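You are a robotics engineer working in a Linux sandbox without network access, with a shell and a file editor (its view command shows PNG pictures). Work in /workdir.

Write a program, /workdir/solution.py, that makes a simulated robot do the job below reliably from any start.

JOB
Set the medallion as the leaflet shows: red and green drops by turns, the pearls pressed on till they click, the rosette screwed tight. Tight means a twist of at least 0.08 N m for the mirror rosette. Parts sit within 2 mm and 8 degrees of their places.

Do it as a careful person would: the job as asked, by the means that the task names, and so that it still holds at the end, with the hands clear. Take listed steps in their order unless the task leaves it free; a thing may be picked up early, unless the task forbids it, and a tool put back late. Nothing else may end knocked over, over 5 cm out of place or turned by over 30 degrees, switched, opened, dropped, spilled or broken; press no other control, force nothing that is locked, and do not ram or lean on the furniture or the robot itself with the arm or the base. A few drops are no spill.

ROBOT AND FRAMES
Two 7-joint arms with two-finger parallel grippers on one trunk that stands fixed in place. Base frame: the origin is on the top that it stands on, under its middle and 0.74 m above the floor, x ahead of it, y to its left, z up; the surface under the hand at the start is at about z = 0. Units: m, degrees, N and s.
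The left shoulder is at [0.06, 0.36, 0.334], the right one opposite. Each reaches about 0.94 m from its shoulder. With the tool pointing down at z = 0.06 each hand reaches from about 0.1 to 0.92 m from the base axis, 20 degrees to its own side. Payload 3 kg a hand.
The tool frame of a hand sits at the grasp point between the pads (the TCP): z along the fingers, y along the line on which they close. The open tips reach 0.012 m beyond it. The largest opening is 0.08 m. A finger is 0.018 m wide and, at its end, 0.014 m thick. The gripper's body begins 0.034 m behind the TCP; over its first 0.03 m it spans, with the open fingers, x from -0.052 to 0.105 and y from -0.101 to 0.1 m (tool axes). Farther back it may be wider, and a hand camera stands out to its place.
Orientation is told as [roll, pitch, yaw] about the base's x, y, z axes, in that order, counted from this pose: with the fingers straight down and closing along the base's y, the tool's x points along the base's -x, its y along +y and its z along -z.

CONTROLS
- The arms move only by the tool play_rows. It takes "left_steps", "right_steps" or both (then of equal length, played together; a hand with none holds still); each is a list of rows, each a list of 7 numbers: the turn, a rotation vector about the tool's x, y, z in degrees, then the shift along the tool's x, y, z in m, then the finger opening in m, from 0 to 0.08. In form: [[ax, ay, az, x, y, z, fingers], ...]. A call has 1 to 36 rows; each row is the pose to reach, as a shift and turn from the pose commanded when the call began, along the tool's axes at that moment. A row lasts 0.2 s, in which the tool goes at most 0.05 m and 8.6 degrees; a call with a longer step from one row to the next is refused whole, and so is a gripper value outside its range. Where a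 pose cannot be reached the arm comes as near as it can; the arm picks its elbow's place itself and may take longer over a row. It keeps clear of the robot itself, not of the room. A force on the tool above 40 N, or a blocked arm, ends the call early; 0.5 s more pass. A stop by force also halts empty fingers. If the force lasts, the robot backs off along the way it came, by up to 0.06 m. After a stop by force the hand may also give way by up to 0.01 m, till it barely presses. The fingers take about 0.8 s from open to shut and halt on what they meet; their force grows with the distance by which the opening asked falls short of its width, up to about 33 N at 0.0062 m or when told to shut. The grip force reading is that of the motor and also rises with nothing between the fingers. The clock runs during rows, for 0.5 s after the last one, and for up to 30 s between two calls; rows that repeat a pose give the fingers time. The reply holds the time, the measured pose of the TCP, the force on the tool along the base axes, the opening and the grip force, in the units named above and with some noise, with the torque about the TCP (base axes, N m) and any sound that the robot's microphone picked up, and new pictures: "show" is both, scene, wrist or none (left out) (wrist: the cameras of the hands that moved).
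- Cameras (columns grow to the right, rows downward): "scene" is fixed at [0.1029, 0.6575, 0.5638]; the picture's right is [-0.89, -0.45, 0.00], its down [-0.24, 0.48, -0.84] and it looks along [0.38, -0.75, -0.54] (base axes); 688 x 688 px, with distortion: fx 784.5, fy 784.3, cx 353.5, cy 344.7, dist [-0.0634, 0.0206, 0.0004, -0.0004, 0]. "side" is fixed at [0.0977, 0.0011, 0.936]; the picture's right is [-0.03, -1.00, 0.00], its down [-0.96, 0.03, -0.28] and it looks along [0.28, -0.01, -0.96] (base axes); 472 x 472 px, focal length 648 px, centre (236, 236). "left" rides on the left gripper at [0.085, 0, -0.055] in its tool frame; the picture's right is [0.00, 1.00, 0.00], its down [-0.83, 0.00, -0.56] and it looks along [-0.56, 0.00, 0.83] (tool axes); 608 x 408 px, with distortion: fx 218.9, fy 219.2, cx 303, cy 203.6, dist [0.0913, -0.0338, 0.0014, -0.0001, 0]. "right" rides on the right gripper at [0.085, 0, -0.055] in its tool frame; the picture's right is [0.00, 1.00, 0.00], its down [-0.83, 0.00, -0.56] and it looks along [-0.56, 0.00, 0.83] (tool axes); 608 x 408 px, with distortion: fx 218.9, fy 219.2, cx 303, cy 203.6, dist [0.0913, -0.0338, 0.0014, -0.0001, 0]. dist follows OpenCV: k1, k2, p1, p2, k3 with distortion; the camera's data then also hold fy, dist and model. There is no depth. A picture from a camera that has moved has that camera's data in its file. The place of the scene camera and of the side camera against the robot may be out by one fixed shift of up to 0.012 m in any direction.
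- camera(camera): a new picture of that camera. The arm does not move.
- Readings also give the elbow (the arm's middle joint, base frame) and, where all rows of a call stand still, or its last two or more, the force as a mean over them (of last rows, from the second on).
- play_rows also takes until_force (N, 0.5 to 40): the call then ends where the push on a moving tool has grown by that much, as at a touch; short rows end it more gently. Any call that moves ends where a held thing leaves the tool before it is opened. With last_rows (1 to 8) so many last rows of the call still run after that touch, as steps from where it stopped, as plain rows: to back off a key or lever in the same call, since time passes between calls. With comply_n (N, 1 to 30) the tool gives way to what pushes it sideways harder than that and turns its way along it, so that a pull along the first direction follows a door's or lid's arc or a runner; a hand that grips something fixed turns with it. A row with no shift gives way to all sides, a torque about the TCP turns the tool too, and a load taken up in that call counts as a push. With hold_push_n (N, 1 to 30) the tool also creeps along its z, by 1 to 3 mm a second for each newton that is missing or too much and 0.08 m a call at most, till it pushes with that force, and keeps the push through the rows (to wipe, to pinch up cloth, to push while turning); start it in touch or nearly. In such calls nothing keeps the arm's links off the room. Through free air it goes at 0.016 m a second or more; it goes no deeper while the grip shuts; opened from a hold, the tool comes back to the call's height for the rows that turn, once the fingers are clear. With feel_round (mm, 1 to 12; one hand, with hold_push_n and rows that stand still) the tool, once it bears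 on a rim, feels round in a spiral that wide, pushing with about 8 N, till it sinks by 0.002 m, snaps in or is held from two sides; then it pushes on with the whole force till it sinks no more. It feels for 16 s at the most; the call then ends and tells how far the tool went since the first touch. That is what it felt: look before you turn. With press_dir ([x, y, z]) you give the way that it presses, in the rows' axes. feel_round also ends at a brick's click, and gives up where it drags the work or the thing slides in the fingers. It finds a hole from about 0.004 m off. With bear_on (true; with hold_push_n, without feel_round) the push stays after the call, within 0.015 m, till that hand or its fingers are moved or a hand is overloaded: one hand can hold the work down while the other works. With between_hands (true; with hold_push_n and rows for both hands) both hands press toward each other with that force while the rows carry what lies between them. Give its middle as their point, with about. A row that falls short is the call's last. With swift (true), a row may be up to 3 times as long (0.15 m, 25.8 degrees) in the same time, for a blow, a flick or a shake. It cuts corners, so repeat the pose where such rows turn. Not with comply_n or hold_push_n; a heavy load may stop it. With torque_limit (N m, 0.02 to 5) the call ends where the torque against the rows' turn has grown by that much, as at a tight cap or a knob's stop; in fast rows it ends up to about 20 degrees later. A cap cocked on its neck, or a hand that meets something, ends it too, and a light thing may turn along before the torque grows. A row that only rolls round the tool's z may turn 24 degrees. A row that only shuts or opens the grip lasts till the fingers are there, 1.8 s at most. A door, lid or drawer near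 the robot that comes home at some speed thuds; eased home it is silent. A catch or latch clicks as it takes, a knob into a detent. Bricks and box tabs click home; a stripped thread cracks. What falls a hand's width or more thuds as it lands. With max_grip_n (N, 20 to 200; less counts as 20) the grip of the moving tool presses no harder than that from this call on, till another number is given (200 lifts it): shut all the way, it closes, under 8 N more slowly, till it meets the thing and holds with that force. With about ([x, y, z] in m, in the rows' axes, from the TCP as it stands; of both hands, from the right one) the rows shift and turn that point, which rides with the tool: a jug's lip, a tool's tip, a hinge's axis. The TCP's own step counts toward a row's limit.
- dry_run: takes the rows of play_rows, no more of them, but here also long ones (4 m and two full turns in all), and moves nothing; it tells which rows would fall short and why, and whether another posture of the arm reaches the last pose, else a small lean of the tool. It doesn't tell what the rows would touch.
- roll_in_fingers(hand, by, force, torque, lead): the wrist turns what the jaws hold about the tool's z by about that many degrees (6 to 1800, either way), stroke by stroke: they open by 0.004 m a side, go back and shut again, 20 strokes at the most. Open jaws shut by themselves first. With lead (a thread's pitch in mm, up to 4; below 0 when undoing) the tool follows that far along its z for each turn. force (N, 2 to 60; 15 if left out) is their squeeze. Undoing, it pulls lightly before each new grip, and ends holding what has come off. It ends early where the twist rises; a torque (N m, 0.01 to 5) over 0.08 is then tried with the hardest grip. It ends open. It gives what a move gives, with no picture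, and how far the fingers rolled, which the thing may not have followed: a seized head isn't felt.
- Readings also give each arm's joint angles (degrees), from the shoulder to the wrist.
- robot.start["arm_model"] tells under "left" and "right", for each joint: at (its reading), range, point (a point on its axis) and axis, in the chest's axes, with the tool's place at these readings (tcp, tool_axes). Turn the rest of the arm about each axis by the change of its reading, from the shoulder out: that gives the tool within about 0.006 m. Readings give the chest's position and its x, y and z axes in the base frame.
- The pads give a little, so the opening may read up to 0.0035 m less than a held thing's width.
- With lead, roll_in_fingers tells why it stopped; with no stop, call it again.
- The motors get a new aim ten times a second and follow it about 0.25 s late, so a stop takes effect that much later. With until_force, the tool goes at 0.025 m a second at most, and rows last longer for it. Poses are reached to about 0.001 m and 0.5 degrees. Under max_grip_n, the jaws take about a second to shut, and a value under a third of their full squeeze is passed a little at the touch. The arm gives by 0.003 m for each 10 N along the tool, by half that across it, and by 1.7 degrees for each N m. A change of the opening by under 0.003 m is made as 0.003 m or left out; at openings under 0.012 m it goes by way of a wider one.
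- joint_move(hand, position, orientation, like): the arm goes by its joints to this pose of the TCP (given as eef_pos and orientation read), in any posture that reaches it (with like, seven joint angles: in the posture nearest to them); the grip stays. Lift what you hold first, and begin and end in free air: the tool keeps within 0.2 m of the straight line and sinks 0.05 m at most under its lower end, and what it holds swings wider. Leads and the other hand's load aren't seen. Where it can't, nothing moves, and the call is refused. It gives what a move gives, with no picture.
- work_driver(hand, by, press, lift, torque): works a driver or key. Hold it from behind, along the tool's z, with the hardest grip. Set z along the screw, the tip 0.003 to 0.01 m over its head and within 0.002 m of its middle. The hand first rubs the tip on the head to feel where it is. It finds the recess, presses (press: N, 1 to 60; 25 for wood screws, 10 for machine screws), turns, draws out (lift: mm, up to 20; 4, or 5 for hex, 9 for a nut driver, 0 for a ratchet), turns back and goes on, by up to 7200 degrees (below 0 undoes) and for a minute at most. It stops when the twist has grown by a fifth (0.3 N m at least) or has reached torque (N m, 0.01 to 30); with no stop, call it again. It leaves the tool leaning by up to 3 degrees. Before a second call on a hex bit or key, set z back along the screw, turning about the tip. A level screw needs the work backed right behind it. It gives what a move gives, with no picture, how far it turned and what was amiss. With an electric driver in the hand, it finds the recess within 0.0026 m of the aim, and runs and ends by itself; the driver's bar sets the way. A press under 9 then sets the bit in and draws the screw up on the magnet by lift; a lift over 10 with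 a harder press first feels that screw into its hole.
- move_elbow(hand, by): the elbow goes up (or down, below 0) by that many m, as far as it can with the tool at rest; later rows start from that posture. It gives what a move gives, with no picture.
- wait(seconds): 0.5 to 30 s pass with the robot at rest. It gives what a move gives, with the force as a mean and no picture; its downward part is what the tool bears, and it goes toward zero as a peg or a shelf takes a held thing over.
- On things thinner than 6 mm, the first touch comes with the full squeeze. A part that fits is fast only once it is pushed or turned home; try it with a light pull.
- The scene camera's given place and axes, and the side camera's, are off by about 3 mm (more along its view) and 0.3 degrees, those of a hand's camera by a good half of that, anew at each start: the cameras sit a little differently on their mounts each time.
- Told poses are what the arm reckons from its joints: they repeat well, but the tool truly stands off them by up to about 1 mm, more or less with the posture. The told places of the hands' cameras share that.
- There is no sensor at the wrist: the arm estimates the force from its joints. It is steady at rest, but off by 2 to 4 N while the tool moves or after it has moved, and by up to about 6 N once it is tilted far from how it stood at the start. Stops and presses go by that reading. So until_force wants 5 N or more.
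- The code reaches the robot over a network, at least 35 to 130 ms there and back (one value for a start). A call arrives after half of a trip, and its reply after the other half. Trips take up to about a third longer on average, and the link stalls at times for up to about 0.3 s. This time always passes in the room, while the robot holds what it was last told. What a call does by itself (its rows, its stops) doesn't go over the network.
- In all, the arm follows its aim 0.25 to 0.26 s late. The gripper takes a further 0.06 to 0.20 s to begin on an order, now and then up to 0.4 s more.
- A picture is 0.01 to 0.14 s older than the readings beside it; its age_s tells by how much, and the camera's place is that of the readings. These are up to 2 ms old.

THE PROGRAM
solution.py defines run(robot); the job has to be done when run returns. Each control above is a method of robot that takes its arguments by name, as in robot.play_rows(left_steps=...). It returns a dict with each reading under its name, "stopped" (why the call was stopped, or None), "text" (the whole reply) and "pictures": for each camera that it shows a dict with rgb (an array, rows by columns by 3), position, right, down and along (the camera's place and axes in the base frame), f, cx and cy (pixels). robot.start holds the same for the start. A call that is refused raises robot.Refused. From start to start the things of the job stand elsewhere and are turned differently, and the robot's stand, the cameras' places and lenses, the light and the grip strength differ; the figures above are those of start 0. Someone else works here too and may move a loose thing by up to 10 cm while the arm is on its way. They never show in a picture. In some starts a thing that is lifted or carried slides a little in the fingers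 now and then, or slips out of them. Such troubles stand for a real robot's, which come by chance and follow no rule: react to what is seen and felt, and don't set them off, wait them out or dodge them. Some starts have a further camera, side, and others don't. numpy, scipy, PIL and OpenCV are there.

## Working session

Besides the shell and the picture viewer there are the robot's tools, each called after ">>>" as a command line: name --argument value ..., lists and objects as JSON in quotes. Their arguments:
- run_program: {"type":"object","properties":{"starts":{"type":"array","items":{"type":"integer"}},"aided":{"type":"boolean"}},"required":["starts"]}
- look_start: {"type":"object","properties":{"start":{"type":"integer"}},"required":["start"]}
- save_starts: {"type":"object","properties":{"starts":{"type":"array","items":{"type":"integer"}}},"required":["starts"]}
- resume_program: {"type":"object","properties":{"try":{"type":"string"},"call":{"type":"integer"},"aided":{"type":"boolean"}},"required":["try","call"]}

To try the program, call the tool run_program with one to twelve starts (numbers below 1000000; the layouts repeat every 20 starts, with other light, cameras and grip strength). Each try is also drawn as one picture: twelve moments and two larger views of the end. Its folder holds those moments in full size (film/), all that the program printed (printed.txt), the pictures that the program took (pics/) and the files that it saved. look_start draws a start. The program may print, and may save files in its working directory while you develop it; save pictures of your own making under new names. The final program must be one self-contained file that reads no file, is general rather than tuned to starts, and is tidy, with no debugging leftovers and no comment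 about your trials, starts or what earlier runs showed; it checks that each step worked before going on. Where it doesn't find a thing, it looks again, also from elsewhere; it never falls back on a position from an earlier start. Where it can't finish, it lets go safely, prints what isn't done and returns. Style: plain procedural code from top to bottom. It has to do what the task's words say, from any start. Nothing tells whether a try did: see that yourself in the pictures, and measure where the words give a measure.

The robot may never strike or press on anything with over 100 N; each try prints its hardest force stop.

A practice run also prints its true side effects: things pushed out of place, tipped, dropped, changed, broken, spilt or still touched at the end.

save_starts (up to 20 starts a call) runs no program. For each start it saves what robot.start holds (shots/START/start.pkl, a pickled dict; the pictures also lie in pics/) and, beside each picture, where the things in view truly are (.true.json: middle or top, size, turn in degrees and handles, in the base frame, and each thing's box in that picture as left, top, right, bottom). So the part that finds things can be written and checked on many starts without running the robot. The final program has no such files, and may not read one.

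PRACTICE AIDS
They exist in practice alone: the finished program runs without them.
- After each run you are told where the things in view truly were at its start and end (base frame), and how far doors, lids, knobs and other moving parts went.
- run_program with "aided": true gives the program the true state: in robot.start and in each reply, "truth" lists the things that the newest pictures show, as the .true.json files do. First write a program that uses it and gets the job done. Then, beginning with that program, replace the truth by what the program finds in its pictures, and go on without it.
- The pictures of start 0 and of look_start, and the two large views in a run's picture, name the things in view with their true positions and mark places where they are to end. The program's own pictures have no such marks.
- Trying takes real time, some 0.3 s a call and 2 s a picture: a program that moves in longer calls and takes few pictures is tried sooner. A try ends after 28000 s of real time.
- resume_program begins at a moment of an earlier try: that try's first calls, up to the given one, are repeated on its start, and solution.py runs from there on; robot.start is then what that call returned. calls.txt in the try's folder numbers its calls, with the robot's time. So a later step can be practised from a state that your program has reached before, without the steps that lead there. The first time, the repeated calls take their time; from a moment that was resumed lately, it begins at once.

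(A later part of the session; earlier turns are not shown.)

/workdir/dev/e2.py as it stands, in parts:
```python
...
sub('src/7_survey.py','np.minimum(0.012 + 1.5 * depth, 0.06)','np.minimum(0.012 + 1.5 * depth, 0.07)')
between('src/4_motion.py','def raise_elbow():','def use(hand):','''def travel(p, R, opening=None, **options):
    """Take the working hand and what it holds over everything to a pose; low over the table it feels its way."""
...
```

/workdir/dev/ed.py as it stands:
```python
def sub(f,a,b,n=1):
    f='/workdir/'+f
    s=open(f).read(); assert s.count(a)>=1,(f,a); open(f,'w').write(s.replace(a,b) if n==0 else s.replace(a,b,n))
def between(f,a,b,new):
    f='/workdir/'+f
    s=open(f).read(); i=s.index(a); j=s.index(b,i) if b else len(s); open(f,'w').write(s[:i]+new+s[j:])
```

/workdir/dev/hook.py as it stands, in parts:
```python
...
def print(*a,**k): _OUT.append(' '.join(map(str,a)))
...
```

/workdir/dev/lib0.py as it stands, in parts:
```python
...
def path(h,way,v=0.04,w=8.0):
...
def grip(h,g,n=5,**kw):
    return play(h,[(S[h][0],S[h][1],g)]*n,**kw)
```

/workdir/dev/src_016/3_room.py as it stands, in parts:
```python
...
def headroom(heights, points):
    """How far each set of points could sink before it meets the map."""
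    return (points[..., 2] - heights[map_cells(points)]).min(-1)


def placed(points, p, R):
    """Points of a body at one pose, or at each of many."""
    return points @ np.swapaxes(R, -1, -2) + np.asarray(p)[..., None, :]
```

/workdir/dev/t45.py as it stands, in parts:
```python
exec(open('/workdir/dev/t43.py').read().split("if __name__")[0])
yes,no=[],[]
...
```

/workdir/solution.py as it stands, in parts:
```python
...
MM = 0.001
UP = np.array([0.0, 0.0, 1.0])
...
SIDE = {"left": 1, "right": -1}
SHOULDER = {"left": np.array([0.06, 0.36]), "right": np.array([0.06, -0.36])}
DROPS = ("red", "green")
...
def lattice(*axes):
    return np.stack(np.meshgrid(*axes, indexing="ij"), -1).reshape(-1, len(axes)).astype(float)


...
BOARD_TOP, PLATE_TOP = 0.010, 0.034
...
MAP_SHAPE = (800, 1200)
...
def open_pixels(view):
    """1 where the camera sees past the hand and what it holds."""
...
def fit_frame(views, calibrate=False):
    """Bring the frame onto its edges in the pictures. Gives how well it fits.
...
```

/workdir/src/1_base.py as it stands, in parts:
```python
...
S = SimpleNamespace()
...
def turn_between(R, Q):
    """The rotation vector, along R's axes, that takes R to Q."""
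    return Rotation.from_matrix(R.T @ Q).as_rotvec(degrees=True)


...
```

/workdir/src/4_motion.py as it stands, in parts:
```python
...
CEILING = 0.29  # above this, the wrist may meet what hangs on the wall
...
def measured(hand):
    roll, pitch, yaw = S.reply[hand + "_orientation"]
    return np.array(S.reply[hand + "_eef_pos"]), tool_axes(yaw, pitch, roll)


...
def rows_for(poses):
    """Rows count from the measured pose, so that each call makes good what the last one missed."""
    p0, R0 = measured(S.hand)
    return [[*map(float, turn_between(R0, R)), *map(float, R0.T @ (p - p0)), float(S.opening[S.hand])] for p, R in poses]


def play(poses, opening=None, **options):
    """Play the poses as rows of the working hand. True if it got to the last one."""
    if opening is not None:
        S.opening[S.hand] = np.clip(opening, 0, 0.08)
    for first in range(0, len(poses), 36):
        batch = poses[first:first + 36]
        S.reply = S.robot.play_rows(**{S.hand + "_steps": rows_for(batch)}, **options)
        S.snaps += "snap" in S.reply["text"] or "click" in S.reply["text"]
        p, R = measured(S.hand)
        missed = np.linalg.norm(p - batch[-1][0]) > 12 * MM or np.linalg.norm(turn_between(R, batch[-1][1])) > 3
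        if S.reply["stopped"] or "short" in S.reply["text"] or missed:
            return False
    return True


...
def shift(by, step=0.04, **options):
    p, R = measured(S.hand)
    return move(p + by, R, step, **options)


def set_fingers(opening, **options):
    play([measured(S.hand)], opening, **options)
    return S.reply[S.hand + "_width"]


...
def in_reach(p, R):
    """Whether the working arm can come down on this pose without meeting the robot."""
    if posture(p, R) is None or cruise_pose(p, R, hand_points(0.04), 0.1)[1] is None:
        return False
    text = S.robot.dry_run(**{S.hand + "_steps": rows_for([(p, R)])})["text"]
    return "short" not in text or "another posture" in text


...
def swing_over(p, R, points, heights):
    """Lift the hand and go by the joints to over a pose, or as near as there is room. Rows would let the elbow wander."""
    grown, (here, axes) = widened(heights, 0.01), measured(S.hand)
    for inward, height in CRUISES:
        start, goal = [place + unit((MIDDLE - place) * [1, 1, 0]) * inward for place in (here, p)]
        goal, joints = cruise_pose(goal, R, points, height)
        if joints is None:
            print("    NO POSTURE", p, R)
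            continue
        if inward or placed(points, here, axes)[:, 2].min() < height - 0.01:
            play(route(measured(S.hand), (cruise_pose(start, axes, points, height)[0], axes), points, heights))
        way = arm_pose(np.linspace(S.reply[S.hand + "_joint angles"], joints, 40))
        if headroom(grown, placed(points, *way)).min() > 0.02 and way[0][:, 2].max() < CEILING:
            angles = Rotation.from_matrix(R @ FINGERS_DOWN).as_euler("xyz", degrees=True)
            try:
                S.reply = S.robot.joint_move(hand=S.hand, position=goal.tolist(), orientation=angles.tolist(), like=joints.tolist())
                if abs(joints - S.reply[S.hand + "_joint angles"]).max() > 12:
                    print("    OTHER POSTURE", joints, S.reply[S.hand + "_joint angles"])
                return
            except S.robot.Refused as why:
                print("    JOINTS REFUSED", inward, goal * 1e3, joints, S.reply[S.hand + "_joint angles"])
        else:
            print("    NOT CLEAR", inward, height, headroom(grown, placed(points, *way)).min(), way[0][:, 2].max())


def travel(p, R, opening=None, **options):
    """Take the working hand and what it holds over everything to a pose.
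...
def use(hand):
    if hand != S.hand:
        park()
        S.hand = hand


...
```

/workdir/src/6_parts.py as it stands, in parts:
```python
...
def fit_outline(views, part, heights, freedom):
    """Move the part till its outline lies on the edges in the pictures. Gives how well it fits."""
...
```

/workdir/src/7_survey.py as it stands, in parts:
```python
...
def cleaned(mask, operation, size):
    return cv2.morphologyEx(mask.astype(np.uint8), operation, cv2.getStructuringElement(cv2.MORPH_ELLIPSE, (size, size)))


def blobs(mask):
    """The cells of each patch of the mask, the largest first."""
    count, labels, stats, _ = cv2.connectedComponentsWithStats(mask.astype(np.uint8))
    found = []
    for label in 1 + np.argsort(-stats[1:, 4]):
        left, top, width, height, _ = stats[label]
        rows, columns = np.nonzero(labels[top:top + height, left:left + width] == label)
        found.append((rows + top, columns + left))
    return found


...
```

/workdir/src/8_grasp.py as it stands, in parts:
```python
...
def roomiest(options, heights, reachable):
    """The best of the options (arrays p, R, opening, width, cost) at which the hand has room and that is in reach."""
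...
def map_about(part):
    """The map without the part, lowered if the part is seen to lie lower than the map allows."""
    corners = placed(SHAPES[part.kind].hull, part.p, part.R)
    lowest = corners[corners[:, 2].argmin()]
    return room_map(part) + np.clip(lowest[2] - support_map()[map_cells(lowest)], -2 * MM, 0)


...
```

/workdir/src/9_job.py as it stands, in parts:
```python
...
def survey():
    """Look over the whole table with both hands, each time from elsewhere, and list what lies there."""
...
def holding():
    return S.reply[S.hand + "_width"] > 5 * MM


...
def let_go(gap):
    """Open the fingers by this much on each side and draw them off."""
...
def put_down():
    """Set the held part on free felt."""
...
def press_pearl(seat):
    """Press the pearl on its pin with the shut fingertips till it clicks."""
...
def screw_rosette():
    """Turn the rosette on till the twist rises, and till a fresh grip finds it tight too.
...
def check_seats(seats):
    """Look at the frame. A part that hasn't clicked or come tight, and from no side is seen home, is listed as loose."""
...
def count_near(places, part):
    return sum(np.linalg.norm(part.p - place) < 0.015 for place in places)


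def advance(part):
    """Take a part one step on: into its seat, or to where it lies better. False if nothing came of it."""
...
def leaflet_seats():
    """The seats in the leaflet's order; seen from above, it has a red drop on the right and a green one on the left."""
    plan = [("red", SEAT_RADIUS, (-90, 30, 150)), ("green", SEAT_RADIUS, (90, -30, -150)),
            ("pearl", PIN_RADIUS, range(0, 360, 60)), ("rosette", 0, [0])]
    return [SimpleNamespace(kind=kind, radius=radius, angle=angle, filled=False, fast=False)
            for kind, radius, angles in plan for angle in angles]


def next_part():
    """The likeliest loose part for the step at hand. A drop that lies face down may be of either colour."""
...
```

```bash
cd /workdir && cat src/9_job.py
```

```text
# ---------------------------------------------------------------- looking about

def loose_part(found, score=1.0):
    return SimpleNamespace(kind=found.kind, p=found.p, R=found.R, doubtful=False, handled=False, turns=0, refusals=0, score=score)


def strike_off(part):
    S.parts = [other for other in S.parts if other is not part]


def sweep(height, spots):
    """Pictures of the working hand's side of the table, with the camera over each of the spots."""
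    side = SIDE[S.hand]
    R = tool_axes(-side * 90, 14)
    return [look_from(np.array([x, side * y, height]) - R @ LENS, R, 0.0) for x, y in spots]


def calibrate():
    """Find the frame exactly, and how the working hand's camera sits, from pictures all round it."""
    turns = [tool_axes(-SIDE[S.hand] * yaw) for yaw in (10, 85, 160, 235)]
    return fit_frame([look_from(S.frame.p + UP * 0.046 - R[:, 0] * 0.03, R, 0.03) for R in turns], calibrate=True)


def survey():
    """Look over the whole table with both hands, each time from elsewhere, and list what lies there."""
    height, spots = SWEEPS[S.surveys % len(SWEEPS)]
    S.surveys += 1
    views = []
    for hand in sorted(SIDE, key=lambda hand: hand != S.hand):
        use(hand)
        views += sweep(height, spots)
        refind_frame(views)
        if not S.mount[hand].any() and S.frame is not None and calibrate() < 0.6:
            S.mount[hand] = np.zeros(6)
    if S.frame is None:
        return
    for view in views:
        place_camera(view)
    S.overviews = S.overviews[:10] + views
    map_fixtures(S.overviews)
    S.parts = []
    for spot in filter(is_new, coloured_spots(views)):
        nearest = sorted(views, key=lambda view: -view_weight(view, spot[None])[0])[:3]
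        found = identify([view for view in nearest if view_weight(view, spot[None])[0] > 0] or nearest, spot)
        if found is not None and is_new(found.p):
            found.p[2] = max(found.p[2], spot[2] - 2 * MM)
            S.parts.append(loose_part(found))
    spot, score = ring_spot(views)
    if score > 0.5 and not S.seats[-1].filled and all(part.kind != "rosette" for part in S.parts):
        S.parts = [part for part in S.parts if np.linalg.norm((part.p - spot)[:2]) > 0.02]
        S.parts.append(loose_part(SimpleNamespace(kind="rosette", p=spot, R=np.eye(3))))
    for spot, score in round_spots(views):
        if is_new(spot):
            S.parts.append(loose_part(SimpleNamespace(kind="pearl", p=spot, R=np.eye(3)), score))
    print("survey", S.frame.p, [(q.kind, (q.p * 1e3).round().tolist(), round(float(angle_between(q.R[:, 2], UP))), round(float(q.score), 2)) for q in S.parts])


def is_new(place, without=None):
    """Whether no part that is set or listed lies at this place."""
    known = [part.p for part in S.parts if part is not without] + [seat_pose(seat)[0] for seat in S.seats if seat.filled]
    return all(np.linalg.norm((place - p)[:2]) > 9 * MM for p in known)


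def refind_frame(views):
    """Take the frame's place from these pictures if it isn't where it was; its seats keep their order."""
    before, S.frame = S.frame, None
    found = find_frame(views)
    if found is not None and before is not None:
        yaw = bearing(before.R[:, 0])
        found.R = turn(UP * (yaw + wrap(6 * (bearing(found.R[:, 0]) - yaw)) / 6))
        if np.linalg.norm(found.p - before.p) < 4 * MM and np.linalg.norm(turn_between(found.R, before.R)) < 5:
            found = None
    S.frame = found or before


def look_round(target, avoid=None):
    """Three close pictures of a place from different sides, and the hand's yaw for them."""
    lenses = np.array([[0.015, 0.06, -0.095], [0.015, -0.06, -0.095], [0.085, 0, -0.095]])
    yaws, pitches, rolls = lattice(np.arange(-180, 180, 15), [0, -15, 15, 30], [0, -15, 15]).T
    R = np.repeat(tool_axes(yaws, pitches, rolls)[:, None], 3, 1)
    p = target + np.einsum("nkij,kj->nki", R, lenses - LENS)
    heights = room_map()
    lift = np.maximum(10 * MM - headroom(widened(heights, 6 * MM), placed(hand_points(0.04), p, R)), 0)
    p = p + lift[..., None] * UP
    rays = target + unit(p + R @ LENS - target)[..., None, :] * np.arange(0.025, 0.1, 0.004)[:, None]
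    cost = np.sum(lift / 0.02 + strain(p, R) + 2 * (headroom(heights, rays) < 0), 1) + (abs(pitches) + abs(rolls)) / 5
    here, axes = measured(S.hand)
    cost += abs(wrist_twist(target, yaws) - wrist_twist(here, lean_and_yaw(axes)[1])) / 300
    if avoid is not None:
        cost += 10 * (abs(wrap(yaws - avoid)) < 100)
    choices = np.argsort(cost)[:8]
    best = next((k for k in choices if all(in_reach(place, R[k, 0]) for place in p[k])), choices[0])
    return [look_from(place, R[best, 0], 0.04) for place in p[best]], yaws[best]


def find_close_up(part):
    """The part as close pictures show it, or None; with the pictures and the hand's yaw for them."""
    place = part.p
    for _ in range(2):
        views, yaw = look_round(place)
        found = search_pearl(views, place) if part.kind == "pearl" else identify(views, place)
        if found is None or np.linalg.norm(found.p - place) < 0.01:
            break
        place = found.p
    return found, views, yaw


def pearl_tilt(part, found, views, yaw):
    """Settle how a pearl lies. One that has been turned again and again is given the benefit of the doubt,
    and one that the pin has refused is not. On the white table its outline tells little.
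    """
    on_felt = (abs((found.p - S.board.p) @ S.board.R)[:2] < [0.1, 0.22]).all()
    hole, evidence = hole_direction(views, found.p)
    if evidence + pearl_rise(found) > 2.5 or part.handled or not on_felt:
        views += look_round(found.p, yaw)[0]
        found = search_pearl(views, found.p) or found
        hole, evidence = hole_direction(views, found.p)
        if evidence + pearl_rise(found) > 6 + 1.5 * part.turns - 5 * part.refusals if on_felt else evidence > 25:
            found.R = turn(swing(-UP, hole))
        part.doubtful = not on_felt and evidence > 6
    print("  hole", len(views), evidence, pearl_rise(found), angle_between(-hole, UP), found.score, found.ring)
    return found


def pearl_rise(pearl):
    """A tipped pearl's middle lies higher than that of one on its flat; the evidence that this gives."""
    return np.clip(6 * ((pearl.p[2] - S.level[map_cells(pearl.p)]) / MM - 6.05), -3.5, 3.5)


def inspect(part):
    """Look closely at a listed part and put its entry right. False if it isn't there."""
    found, views, yaw = find_close_up(part)
    if found is None or not is_new(found.p, part):
        return False
    part.doubtful = False
    if part.kind == "pearl":
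        found = pearl_tilt(part, found, views, yaw)
    part.kind, part.p, part.R = found.kind, found.p, found.R
    print("  seen", part.kind, part.p * 1e3, "tilt", angle_between(part.R[:, 2], UP), "yaw", bearing(part.R[:, 0]), getattr(found, "area", 0))
    return True


def shows(view, part):
    """Whether the picture shows the part where it is listed."""
    if part.kind == "pearl":
        return ring_score(view, part.p + lattice(*[[-MM, 0, MM]] * 3)).max() > 0.15
    colours = np.max([view.colour[colour] for colour in SHAPES[part.kind].colours if colour != "mirror"], 0)
    return np.mean(sample(colours, pixels(view, placed(SHAPES[part.kind].spots, part.p, part.R))) > 0) > 0.15


# ---------------------------------------------------------------- taking and setting

def holding():
    return S.reply[S.hand + "_width"] > 5 * MM


def fit_in_hand(view):
    """Put right by the picture where the held part sits; it can slide only along the pads. Gives how far that moved it."""
    part = S.held
    part.p, part.R = held_pose()
    before = part.in_hand[0]
    quality = fit_outline([view], part, np.zeros(MAP_SHAPE), [0.3 * MM, 0.3 * MM, 0.1 * MM, 1e-6, 1e-6, 0.05])
    p, R = measured(S.hand)
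    slide = R.T @ (part.p - p) - before
    print("    in hand", (before + slide) * 1e3, "moved", slide * 1e3, turn_between(part.in_hand[1], R.T @ part.R), round(quality, 2))
    if abs(slide[1]) < MM or part.kind in DROPS:
        part.in_hand = before + slide, R.T @ part.R
    return np.linalg.norm(part.in_hand[0] - before)


def take(part, grip):
    """Grip the part. False if the hand comes away empty."""
    view = look_from(*backed_off(grip), grip.opening)
    if not shows(view, part) or np.linalg.norm(view.tool[0] - backed_off(grip)[0]) > 6 * MM:
        print("  not shown")
        return False
    if not (move(*backed_off(grip, 0.014), 4 * MM, until_force=7) and move(*backed_off(grip, 0.005), 3 * MM, until_force=7)):
        print("  descent stopped")
        S.stale = True
        move(*backed_off(grip))
        return False
    move(grip.p, grip.R, 1.5 * MM, until_force=7)
    p, R = measured(S.hand)
    width = set_fingers(0.0, show="wrist" if grip.seat else "none")
    print("  grip", R.T @ (p - grip.p) * 1e3, "width", width, grip.width)
    if not holding():
        set_fingers(grip.opening)
        move(*backed_off(grip))
        return False
    S.held, part.handled = part, True
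    if grip.seat:
        middle = part.p + part.R @ SHAPES[part.kind].hold_middles[0]
        part.in_hand = R.T @ (part.p - p) - [0, R[:, 1] @ (middle - p), 0], R.T @ part.R
        moved = fit_in_hand(make_view(S.hand))
        if moved > 2 * MM or not -3.5 * MM < width - grip.width < 1.2 * MM:
            grip.seat = None
    else:
        part.in_hand = grip.part_place - R.T @ (p - grip.p), grip.part_axes
    shift(UP * 0.015, 5 * MM)
    return True


def let_go(gap):
    """Open the fingers by this much on each side and draw them off."""
    part = S.held
    part.p, part.R = held_pose()
    set_fingers(S.reply[S.hand + "_width"] + 2 * gap)
    S.held = None
    shift(-0.02 * measured(S.hand)[1][:, 2], 5 * MM)


def put_down():
    """Set the held part on free felt."""
    pose = spare_pose(S.held)
    if pose is None:
        print("  no spare pose")
    elif travel(pose.p + UP * 0.012, pose.R) and holding():
        for force in (6, 8):
            if measured(S.hand)[0][2] > pose.p[2] + 2 * MM:
                move(pose.p - UP * 1.5 * MM, pose.R, 1.5 * MM, until_force=force)
        print("  down", (measured(S.hand)[0] - pose.p) * 1e3, pose.p * 1e3, S.reply[S.hand + "_orientation"], "tilt", angle_between(held_pose()[1][:, 2], UP))
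    if holding() and held_pose()[0][2] > 0.035:
        shift(-UP * held_pose()[0][2], 3 * MM, until_force=7)
    let_go(4 * MM)


def pose_over(seat):
    """The hand's pose at which the held part is home in the seat."""
    p, R = seat_pose(seat)
    place, axes = S.held.in_hand
    if seat.kind in DROPS:
        return hand_for((p, R), (place, axes))
    R = tool_axes(seat.yaw)
    return p - R @ place, R


def choose_seat(kind):
    """The open seat for a pearl or the rosette that the hand reaches most easily, its fingers along the frame's rim."""
    seats = [(seat, bearing(seat_pose(seat)[1][:, 0]) + flip) for seat in S.seats if seat.kind == kind and not seat.filled
             for flip in ((0, 180) if kind == "pearl" else range(0, 360, 15))]
    seat, seat.yaw = min(seats, key=lambda choice: strain(seat_pose(choice[0])[0], tool_axes(choice[1])))
    return seat


def lower_into(seat):
    """Bring the held part into its seat as far as it goes freely. False if it won't go in."""
    entry, rest = ENTRY[seat.kind]
    p, R = pose_over(seat)
    view = look_from(p + UP * 0.02, R)
    if not holding():
        return False
    moved = fit_in_hand(view)
    before = S.frame.p
    fit = fit_frame([view])
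    print("  frame", round(fit, 2), (S.frame.p - before) * 1e3, bearing(S.frame.R[:, 0]))
    if fit < 0.45:
        S.stale = True
        return False
    if moved > 1.6 * MM:
        print("  slipped")
        return False
    p, R = pose_over(seat)
    for offset in [np.zeros(3)] + [R @ heading(a) * 1.6 * MM for a in (0, 180, 90, 270)]:
        errors = []
        for height in (entry + 6 * MM, entry + 3.5 * MM, entry + 1.2 * MM):
            move(p + offset + UP * height, R, 3 * MM, until_force=6)
            errors.append(((measured(S.hand)[0] - p - offset - UP * height) @ R * 1e3).round(1).tolist())
        move(p + offset + UP * (rest - 1.5 * MM), R, 1 * MM, until_force=5)
        height = measured(S.hand)[0][2] - p[2]
        print("  lowered", errors, ((measured(S.hand)[0] - p - offset) @ R * 1e3).round(1), "height", round(height * 1e3, 1), S.reply[S.hand + "_force"])
        if rest + 1.2 * MM < height < entry - 0.8 * MM:
            shift(-UP * 2 * MM)
            height = measured(S.hand)[0][2] - p[2]
            print("    pushed", round(height * 1e3, 1), S.reply[S.hand + "_force"])
        if not holding():
            return False
        if height < (entry + rest) / 2:
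            return True
        shift(UP * 7 * MM)
    return False


def press_pearl(seat):
    """Press the pearl on its pin with the shut fingertips till it clicks."""
    top = seat_pose(seat)[0] + UP * (PEARL_RADIUS + 0.012)
    R, snaps = tool_axes(seat.yaw), S.snaps
    move(top + UP * 0.012, R)
    set_fingers(0.0)
    move(top + UP * 0.005, R)
    light = S.reply[S.hand + "_force"][2]
    move(top - UP * 3 * MM, R, 1 * MM, until_force=5)
    for _ in range(16):
        if S.snaps > snaps or S.reply[S.hand + "_force"][2] - light > 31 or measured(S.hand)[0][2] < top[2] - 4 * MM:
            break
        shift(-UP * 1.3 * MM)
    print("    press", ((measured(S.hand)[0] - top) * 1e3).round(1), S.reply[S.hand + "_force"], S.snaps - snaps)
    shift(UP * 0.025, 5 * MM)


def screw_rosette():
    """Turn the rosette on till the twist rises, and till a fresh grip finds it tight too.

    The last half turn goes in short strokes, so that the frame isn't swept along at the stop.
    """
    stops = 0
    for stroke in [540, 390] + [12] * 30 + [60] * 10:
        S.reply = S.robot.roll_in_fingers(hand=S.hand, by=30 if stops else stroke, force=20, torque=0.12, lead=0.8)
        print("  rolled", measured(S.hand)[0] * 1e3, S.reply[S.hand + "_orientation"])
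        stops = stops + 1 if "rose to the torque" in S.reply["text"] else 0
        if stops == 2:
            return True
    return False


def sits_home(views, seat):
    """Whether the pictures show the right part home in the seat."""
    heights = room_map()
    _, rates, profiles = map(np.vstack, zip(*[seat_edges(view, seat, heights) for view in views]))
    off, quality = settle_on_edges(rates, profiles, [3 * MM] * 3, 4)
    print("  home?", seat.kind, seat.angle, (off @ seat_pose(seat)[1] * 1e3).round(1), round(quality, 2))
    return np.linalg.norm(off) < 1.6 * MM and quality > (0.35 if seat.kind in DROPS else 0.55)


def check_seats(seats):
    """Look at the frame. A part that hasn't clicked or come tight, and from no side is seen home, is listed as loose."""
    yaw = None
    for _ in range(2):
        views, yaw = look_round(np.mean([seat_pose(seat)[0] for seat in seats], 0), yaw)
        fit = fit_frame(views)
        if fit < 0.45:
            refind_frame(views)
            fit = fit_frame(views)
        print("  frame", round(fit, 2), S.frame.p * 1e3, bearing(S.frame.R[:, 0]))
        S.stale = fit < 0.45
        seats = [seat for seat in seats if S.stale or not (sits_home(views, seat) or seat.fast)]
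        if not seats:
            return
    for seat in seats * (not S.stale):
        seat.filled = False
        p, R = seat_pose(seat)
        S.parts.append(loose_part(SimpleNamespace(kind=seat.kind, p=p, R=R)))


def set_part(seat):
    """Set the held part. False if it is still in the hand or was lost on the way."""
    part, snaps = S.held, S.snaps
    if part.kind not in DROPS:
        seat = choose_seat(part.kind)
    if not lower_into(seat):
        part.turns, part.refusals = 0, part.refusals + 1
        return False
    strike_off(part)
    seat.filled = True
    if part.kind == "rosette":
        seat.fast = screw_rosette()
        S.opening[S.hand] = S.reply[S.hand + "_width"]
        S.held = None
        shift(UP * 0.03, 5 * MM)
    else:
        let_go(2.3 * MM if part.kind in DROPS else 3.5 * MM)
    for _ in range(2):
        if part.kind == "pearl" and not seat.fast:
            press_pearl(seat)
            seat.fast = S.snaps > snaps
    check_seats([seat])
    return True


def arm_for(part):
    """The arm that reaches the part best from straight above, rather the one at work; after a failure, the other one."""
    def trouble(hand):
        reach, across = (np.linalg.norm(part.p[:2] - SHOULDER[hand] * [1, side]) for side in (1, -1))
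        return (max(0.34 - reach, 0) / 0.03 + max(reach - 0.74, 0) / 0.015 + max(0.22 - across, 0) / 0.03
                + max(reach - 0.62, 0) / 0.2 + 0.3 * (hand != S.hand))
    first, second = sorted(SIDE, key=trouble)
    return second if count_near(S.failures, part) % 2 and trouble(second) < 6 else first


def count_near(places, part):
    return sum(np.linalg.norm(part.p - place) < 0.015 for place in places)


def advance(part):
    """Take a part one step on: into its seat, or to where it lies better. False if nothing came of it."""
    use(arm_for(part))
    print("==", S.reply["t"], S.hand, part.kind, part.p * 1e3)
    if not inspect(part):
        print("  not there")
        strike_off(part)
        S.blanks.append(part.p)
        S.stale = part.score > 0.3
        return False
    part.score = 1.0
    for seat in S.seats:
        p, R = seat_pose(seat)
        if seat.kind == part.kind in DROPS and np.linalg.norm(part.p - p) < 2 * MM and np.linalg.norm(turn_between(R, part.R)) < 8:
            seat.filled = seat.fast = True
            strike_off(part)
            return True
    grip = setting_grip(part) if part.kind == S.step else None
    if grip is None or grip.cost > 2:
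        other = moving_grip(part)
        print("  costs", grip and grip.cost, other and other.cost)
        if grip is None or (other is not None and other.cost + 1.5 < grip.cost):
            grip = other
    if grip is None:
        print("  no grip")
        return False
    print("  plan", bool(grip.seat), round(grip.cost, 2), grip.p * 1e3, Rotation.from_matrix(grip.R @ FINGERS_DOWN).as_euler("xyz", degrees=True), grip.opening)
    tipped = part.R[2, 2] < 0.9
    if not take(part, grip):
        return False
    if tipped:
        part.turns, part.refusals = part.turns + 1, 0
    if not (grip.seat and set_part(grip.seat)):
        if holding():
            put_down()
        else:
            print("  lost")
            let_go(0.01)
            part.p[2] = support_map()[map_cells(part.p)] + 6 * MM
    return True


# ---------------------------------------------------------------- the job

SWEEPS = [(0.24, [(0.37, 0.40), (0.37, 0.27), (0.27, 0.17), (0.37, 0.14), (0.37, 0.01)]),
          (0.20, [(0.39, 0.42), (0.39, 0.32), (0.31, 0.24), (0.39, 0.20), (0.27, 0.10), (0.39, 0.05)]),
          (0.22, [(0.42, 0.44), (0.42, 0.32), (0.42, 0.19), (0.28, 0.20), (0.28, 0.04), (0.42, 0.05)])]
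ENTRY = {"red": (0.004, 0.0), "green": (0.004, 0.0), "pearl": (0.006, 0.001), "rosette": (0.008, 0.0027)}


def leaflet_seats():
    """The seats in the leaflet's order; seen from above, it has a red drop on the right and a green one on the left."""
    plan = [("red", SEAT_RADIUS, (-90, 30, 150)), ("green", SEAT_RADIUS, (90, -30, -150)),
            ("pearl", PIN_RADIUS, range(0, 360, 60)), ("rosette", 0, [0])]
    return [SimpleNamespace(kind=kind, radius=radius, angle=angle, filled=False, fast=False)
            for kind, radius, angles in plan for angle in angles]


def next_part():
    """The likeliest loose part for the step at hand. A drop that lies face down may be of either colour."""
    open_parts = [part for part in S.parts if count_near(S.failures, part) < 9 and count_near(S.blanks, part) < (4 if part.score > 0.3 else 2)]
    parts = [part for part in open_parts if part.kind == S.step]
    if not parts and S.step in DROPS:
        parts = [part for part in open_parts if part.kind in DROPS and part.R[2, 2] < -0.5]
    return min(parts, default=None,
               key=lambda part: count_near(S.failures, part) + (arm_for(part) != S.hand) * 0.5 - 4 * min(part.score / 0.35, 1))


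def do_job():
    for _ in range(100):
        open_seats = [seat for seat in S.seats if not seat.filled]
        if not open_seats:
            return
        if open_seats[0].kind != S.step and not S.stale:
            S.step = open_seats[0].kind
            check_seats([seat for seat in S.seats if seat.filled])
            continue
        part = None if S.stale else next_part()
        if part is None:
            if S.surveys >= 10:
                return
            S.stale = False
            survey()
        else:
            place = part.p
            if not advance(part):
                S.failures.append(place)


def finish():
    """Let go, take the hand clear and tell what isn't done."""
    if S.held is not None:
        put_down()
    park()
    undone = [seat.kind for seat in S.seats if not (seat.filled and (seat.fast or seat.kind in DROPS))]
    for kind in dict.fromkeys(undone):
        print(f"Not done: {undone.count(kind)} x {kind} not set or not fast.")
    if not undone:
        print("The medallion is set.")
    print("END", S.reply["t"], undone)


def run(robot):
    S.robot, S.reply, S.rng = robot, robot.start, np.random.default_rng(0)
    S.opening = {hand: robot.start[hand + "_width"] for hand in SIDE}
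    S.mount = {hand: np.zeros(6) for hand in SIDE}
    S.fixtures, S.frame, S.stale = np.zeros(MAP_SHAPE, np.float32), None, False
    S.seats, S.parts, S.held, S.failures, S.surveys, S.snaps = leaflet_seats(), [], None, [], 0, 0
    S.step, S.overviews, S.blanks = "red", [], []
    try:
        for S.hand in ("right", "left"):
            shift(UP * min(CEILING - 0.03 - measured(S.hand)[0][2], 0))
        use("right")
        do_job()
    except robot.Refused as why:
        print("The robot refused a call:", why)
    finish()
```

```bash
cd /workdir && cp -r src dev/src_before_tidy && cat dev/ed.py && cat > /tmp/e1.py <<'EOF'
import sys, re
sys.path.insert(0,'/workdir/dev'); from ed import *
M='src/4_motion.py'; J='src/9_job.py'; P='src/6_parts.py'
sub(M,'''    p0, R0 = measured(S.hand)
    return [[*map(float, turn_between(R0, R)), *map(float, R0.T @ (p - p0)), float(S.opening[S.hand])] for p, R in poses]''',
'''    p0, R0 = measured(S.hand)
    opening = min(max(S.opening[S.hand], 0), 0.08)
    return [[*map(float, turn_between(R0, R)), *map(float, R0.T @ (p - p0)), float(opening)] for p, R in poses]''',1)
sub(M,"S.opening[S.hand] = np.clip(opening, 0, 0.08)","S.opening[S.hand] = opening",1)
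sub(M,'''        if joints is None:
            print("    NO POSTURE", p, R)
''','''        if joints is None:
            print("    NO POSTURE", p, R)  #DBG
''',1)
sub(M,'''                if abs(joints - S.reply[S.hand + "_joint angles"]).max() > 12:
                    print("    OTHER POSTURE", joints, S.reply[S.hand + "_joint angles"])
                return
            except S.robot.Refused as why:
                print("    JOINTS REFUSED", inward, goal * 1e3, joints, S.reply[S.hand + "_joint angles"])
        else:
            print("    NOT CLEAR", inward, height, headroom(grown, placed(points, *way)).min(), way[0][:, 2].max())
''','''                if abs(joints - S.reply[S.hand + "_joint angles"]).max() > 12:  #DBG
                    print("    OTHER POSTURE", joints, S.reply[S.hand + "_joint angles"])  #DBG
                return
            except S.robot.Refused:
                print("    JOINTS REFUSED", inward, goal * 1e3, joints, S.reply[S.hand + "_joint angles"])  #DBG
                continue
        print("    NOT CLEAR", inward, height, headroom(grown, placed(points, *way)).min(), way[0][:, 2].max())  #DBG
''',1)
s=open(J).read().split('\n')
out=[]
for l in s:
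    if re.match(r'\s*print\(("(  |survey|==|END))',l) or l.strip().startswith(('errors = []','errors.append')):
        l+='  #DBG'
    out.append(l)
open(J,'w').write('\n'.join(out))
EOF
python /tmp/e1.py; grep -n "print(" src/*.py | grep -v DBG
```

```text
def sub(f,a,b,n=1):
    f='/workdir/'+f
    s=open(f).read(); assert s.count(a)>=1,(f,a); open(f,'w').write(s.replace(a,b) if n==0 else s.replace(a,b,n))
def between(f,a,b,new):
    f='/workdir/'+f
    s=open(f).read(); i=s.index(a); j=s.index(b,i) if b else len(s); open(f,'w').write(s[:i]+new+s[j:])
src/9_job.py:481:        print(f"Not done: {undone.count(kind)} x {kind} not set or not fast.")
src/9_job.py:483:        print("The medallion is set.")
src/9_job.py:500:        print("The robot refused a call:", why)
```

```bash
cd /workdir && cat > /tmp/e2.py <<'EOF'
import sys, re
sys.path.insert(0,'/workdir/dev'); from ed import *
M='src/4_motion.py'; J='src/9_job.py'; P='src/6_parts.py'
sub(J,'''    quality = fit_outline([view], part, np.zeros(MAP_SHAPE), [0.3 * MM, 0.3 * MM, 0.1 * MM, 1e-6, 1e-6, 0.05])''',
'''    fit_outline([view], part, np.zeros(MAP_SHAPE), [0.3 * MM, 0.3 * MM, 0.1 * MM, 1e-6, 1e-6, 0.05])''')
sub(J,''', turn_between(part.in_hand[1], R.T @ part.R), round(quality, 2))''',''', turn_between(part.in_hand[1], R.T @ part.R))''')
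sub(J,'''    if pose is None:
        print("  no spare pose")  #DBG
    elif travel(pose.p + UP * 0.012, pose.R) and holding():''','''    if pose is None:  #DBG
        print("  no spare pose")  #DBG
    if pose is not None and travel(pose.p + UP * 0.012, pose.R) and holding():''')
sub(J,'''    before = S.frame.p
    fit = fit_frame([view])''','''    before = S.frame.p  #DBG
    fit = fit_frame([view])''')
sub(J,'''    if part.kind == "rosette":
        seat.fast = screw_rosette()
        S.opening[S.hand] = S.reply[S.hand + "_width"]
        S.held = None
        shift(UP * 0.03, 5 * MM)
    else:
        let_go(2.3 * MM if part.kind in DROPS else 3.5 * MM)
    for _ in range(2):
        if part.kind == "pearl" and not seat.fast:
            press_pearl(seat)
            seat.fast = S.snaps > snaps
''','''    if part.kind == "rosette":
        S.held = None
        seat.fast = screw_rosette()
        S.opening[S.hand] = S.reply[S.hand + "_width"]
        shift(UP * 0.03, 5 * MM)
    else:
        let_go(2.3 * MM if part.kind in DROPS else 3.5 * MM)
    for _ in range(2):
        if part.kind == "pearl" and not seat.fast:
            press_pearl(seat)
            seat.fast = S.clicks > clicks
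''')
for f in (M,J):
    s=open('/workdir/'+f).read().replace('snaps','clicks'); open('/workdir/'+f,'w').write(s)
between(J,'def do_job():',None,'''def get_ready():
    """Bring the hands down from what hangs on the wall, and put the left one aside."""
    for hand in ("right", "left"):
        S.hand = hand
        shift(UP * min(CEILING - 0.03 - measured(hand)[0][2], 0))
    use("right")


def do_job():
    for _ in range(100):
        open_seats = [seat for seat in S.seats if not seat.filled]
        if not open_seats:
            return
        if open_seats[0].kind != S.step and not S.stale:
            S.step = open_seats[0].kind
            check_seats([seat for seat in S.seats if seat.filled])
            continue
        part = None if S.stale else next_part()
        if part is None:
            if S.surveys >= 10:
                return
            S.stale = False
            survey()
        else:
            place = part.p
            if not advance(part):
                S.failures.append(place)


def free_hand():
    """Let go of whatever the working hand has."""
    if S.held is not None:
        put_down()
    else:
        set_fingers(S.reply[S.hand + "_width"] + 6 * MM)


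def attempt(step):
    """Whether the step ran through. After a refused call or a picture that made no sense, the table has to be looked over anew."""
    try:
        step()
        return True
    except (S.robot.Refused, ValueError, IndexError, cv2.error) as why:
        print(f"Interrupted in {step.__name__}: {why}")
        print(_tb.format_exc())  #DBG
        S.stale = True
        return False


def report():
    undone = [seat.kind for seat in S.seats if not (seat.filled and (seat.fast or seat.kind in DROPS))]
    for kind in dict.fromkeys(undone):
        print(f"Not done: {undone.count(kind)} x {kind} not set or not fast.")
    if not undone:
        print("The medallion is set.")
    print("END", S.reply["t"], undone)  #DBG


def run(robot):
    S.robot, S.reply, S.rng = robot, robot.start, np.random.default_rng(0)
    S.opening = {hand: robot.start[hand + "_width"] for hand in SIDE}
    S.mount = {hand: np.zeros(6) for hand in SIDE}
    S.fixtures, S.frame, S.overviews, S.stale = np.zeros(MAP_SHAPE, np.float32), None, [], True
    S.seats, S.step, S.parts, S.held = leaflet_seats(), "red", [], None
    S.failures, S.blanks, S.surveys, S.clicks = [], [], 0, 0

    attempt(get_ready)
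    for _ in range(6):
        if attempt(do_job):
            break
        attempt(free_hand)
    attempt(park)
    report()
''')
EOF
python /tmp/e2.py; cat > dev/final.sh <<'EOF'
cd /workdir; cat src/*.py | grep -v '#DBG$' > solution.py; python -c "import solution" && wc -l solution.py
EOF
bash dev/final.sh; python -m pyflakes solution.py 2>&1 | head; python -m pylint --version 2>&1 | head -1; grep -n "print(" solution.py; awk 'length>130' solution.py | wc -l; awk 'length>120' solution.py | wc -l
```

```text
1701 solution.py
python3.13: No module named pyflakes
python3.13: No module named pylint
1674:        print(f"Interrupted in {step.__name__}: {why}")
1682:        print(f"Not done: {undone.count(kind)} x {kind} not set or not fast.")
1684:        print("The medallion is set.")
10
44
```

```bash
cd /workdir && cat > dev/unused.py <<'EOF'
import ast,re
src=open('/workdir/solution.py').read(); t=ast.parse(src)
loads={n.id for n in ast.walk(t) if isinstance(n,ast.Name) and isinstance(n.ctx,ast.Load)}
for n in t.body:
    if isinstance(n,ast.FunctionDef):
        if n.name not in loads and n.name!='run': print('unused func',n.name)
        st={x.id for x in ast.walk(n) if isinstance(x,ast.Name) and isinstance(x.ctx,ast.Store)}|{a.arg for a in n.args.args}
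        ld={x.id for x in ast.walk(n) if isinstance(x,ast.Name) and isinstance(x.ctx,ast.Load)}
        for v in st-ld-{'_'}: print('unused local',n.name,v)
    if isinstance(n,ast.Assign):
        for x in ast.walk(n):
            if isinstance(x,ast.Name) and isinstance(x.ctx,ast.Store) and x.id not in loads: print('unused const',x.id)
attr_st={x.attr for x in ast.walk(t) if isinstance(x,ast.Attribute) and isinstance(x.ctx,ast.Store)}
attr_st|={k.arg for x in ast.walk(t) if isinstance(x,ast.Call) and getattr(x.func,'id','')=='SimpleNamespace' for k in x.keywords if k.arg}
attr_ld={x.attr for x in ast.walk(t) if isinstance(x,ast.Attribute) and isinstance(x.ctx,ast.Load)}
print('attrs never read',attr_st-attr_ld)
import builtins
allst={x.id for x in ast.walk(t) if isinstance(x,ast.Name) and isinstance(x.ctx,ast.Store)}|{x.name for x in ast.walk(t) if isinstance(x,(ast.FunctionDef,ast.ExceptHandler))}|{x.arg for x in ast.walk(t) if isinstance(x,ast.arg)}|{(a.asname or a.name) for x in ast.walk(t) if isinstance(x,(ast.Import,ast.ImportFrom)) for a in x.names}
print('undefined',loads-allst-set(dir(builtins)))
EOF
python dev/unused.py; awk 'length>130 {print FILENAME": "FNR": "$0}' solution.py
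```

```text
unused local blobs count
attrs never read set()
undefined set()
solution.py: 445:                 S.reply = S.robot.joint_move(hand=S.hand, position=goal.tolist(), orientation=angles.tolist(), like=joints.tolist())
solution.py: 949:     prints = [cv2.GaussianBlur(np.dstack([np.log(view.rgb[..., 2] + 6), view.colour["gold"] * 0.3, open_pixels(view)]), (0, 0), 1.5)
solution.py: 1012:             mask = (np.maximum.reduce([red, green, gold]) > 0) & (support < PLATE_TOP) & (cleaned(taken, cv2.MORPH_DILATE, 19) == 0)
solution.py: 1112:     yaws, x, z, gap, seat = lattice([yaw, yaw + 180] if drop else np.arange(0, 360, 5), aside, depths, [5, 3], range(len(seats) if drop else 1)).T
solution.py: 1122:     return roomiest(options, map_about(part), lambda grip: in_reach(grip.p, grip.R) and (not drop or in_reach(grip.end, grip.end_axes)))
solution.py: 1178:         options += [(p, R, width, np.diff(span)[:, 0] + 2 * gap, total + extra, place, gripped) for gap, extra in ((0.004, 0), (0.002, 0.5))]
solution.py: 1192:     worth -= abs(np.linalg.norm(spots - SHOULDER[S.hand], axis=1) - 0.45) / 0.15 + np.linalg.norm(spots - part.p[:2], axis=1) / 0.5
solution.py: 1580:         if seat.kind == part.kind in DROPS and np.linalg.norm(part.p - p) < 2 * MM and np.linalg.norm(turn_between(R, part.R)) < 8:
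solution.py: 1623:     open_parts = [part for part in S.parts if count_near(S.failures, part) < 9 and count_near(S.blanks, part) < (4 if part.score > 0.3 else 2)]
solution.py: 1669:     """Whether the step ran through. After a refused call or a picture that made no sense, the table has to be looked over anew."""
```

```bash
cd /workdir && cat > /tmp/e3.py <<'EOF'
import sys, re
sys.path.insert(0,'/workdir/dev'); from ed import *
M='src/4_motion.py'; J='src/9_job.py'; V='src/7_survey.py'; G='src/8_grasp.py'
sub(V,"    count, labels, stats, _ = cv2","    _, labels, stats, _ = cv2")
sub(M,'''                S.reply = S.robot.joint_move(hand=S.hand, position=goal.tolist(), orientation=angles.tolist(), like=joints.tolist())''',
'''                S.reply = S.robot.joint_move(hand=S.hand, position=goal.tolist(), orientation=angles.tolist(),
                                             like=joints.tolist())''')
sub(V,'''    prints = [cv2.GaussianBlur(np.dstack([np.log(view.rgb[..., 2] + 6), view.colour["gold"] * 0.3, open_pixels(view)]), (0, 0), 1.5)
              for view in views]
''','''    prints = [np.dstack([np.log(view.rgb[..., 2] + 6), view.colour["gold"] * 0.3, open_pixels(view)]) for view in views]
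    prints = [cv2.GaussianBlur(image, (0, 0), 1.5) for image in prints]
''')
sub(V,'''            mask = (np.maximum.reduce([red, green, gold]) > 0) & (support < PLATE_TOP) & (cleaned(taken, cv2.MORPH_DILATE, 19) == 0)
            mask = cleaned(mask, cv2.MORPH_CLOSE, 7)
''','''            untaken = (support < PLATE_TOP) & (cleaned(taken, cv2.MORPH_DILATE, 19) == 0)
            mask = cleaned((np.maximum.reduce([red, green, gold]) > 0) & untaken, cv2.MORPH_CLOSE, 7)
''')
sub(G,'''    yaws, x, z, gap, seat = lattice([yaw, yaw + 180] if drop else np.arange(0, 360, 5), aside, depths, [5, 3], range(len(seats) if drop else 1)).T
''','''    yaws = [yaw, yaw + 180] if drop else np.arange(0, 360, 5)
    yaws, x, z, gap, seat = lattice(yaws, aside, depths, [5, 3], range(len(seats) if drop else 1)).T
''')
sub(G,'''    return roomiest(options, map_about(part), lambda grip: in_reach(grip.p, grip.R) and (not drop or in_reach(grip.end, grip.end_axes)))''',
'''    return roomiest(options, map_about(part),
                    lambda grip: in_reach(grip.p, grip.R) and (not drop or in_reach(grip.end, grip.end_axes)))''')
sub(G,'''        options += [(p, R, width, np.diff(span)[:, 0] + 2 * gap, total + extra, place, gripped) for gap, extra in ((0.004, 0), (0.002, 0.5))]
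''','''        for gap, extra in ((0.004, 0), (0.002, 0.5)):
            options.append((p, R, width, np.diff(span)[:, 0] + 2 * gap, total + extra, place, gripped))
''')
sub(G,'''    worth -= abs(np.linalg.norm(spots - SHOULDER[S.hand], axis=1) - 0.45) / 0.15 + np.linalg.norm(spots - part.p[:2], axis=1) / 0.5
''','''    worth -= abs(np.linalg.norm(spots - SHOULDER[S.hand], axis=1) - 0.45) / 0.15
    worth -= np.linalg.norm(spots - part.p[:2], axis=1) / 0.5
''')
sub(J,'''        if seat.kind == part.kind in DROPS and np.linalg.norm(part.p - p) < 2 * MM and np.linalg.norm(turn_between(R, part.R)) < 8:
''','''        home = np.linalg.norm(part.p - p) < 2 * MM and np.linalg.norm(turn_between(R, part.R)) < 8
        if home and seat.kind == part.kind and part.kind in DROPS:
''')
sub(J,'''    open_parts = [part for part in S.parts if count_near(S.failures, part) < 9 and count_near(S.blanks, part) < (4 if part.score > 0.3 else 2)]
''','''    open_parts = [part for part in S.parts
                  if count_near(S.failures, part) < 9 and count_near(S.blanks, part) < (4 if part.score > 0.3 else 2)]
''')
sub(J,'''    """Whether the step ran through. After a refused call or a picture that made no sense, the table has to be looked over anew."""''',
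'''    """Whether the step ran through. After a refused call or a senseless picture, the table is to be looked over anew."""''')
EOF
python /tmp/e3.py; bash dev/final.sh; python dev/unused.py; cp solution.py dev/final_a.py; bash dev/build.sh
```

```text
1708 solution.py
attrs never read set()
undefined set()
```

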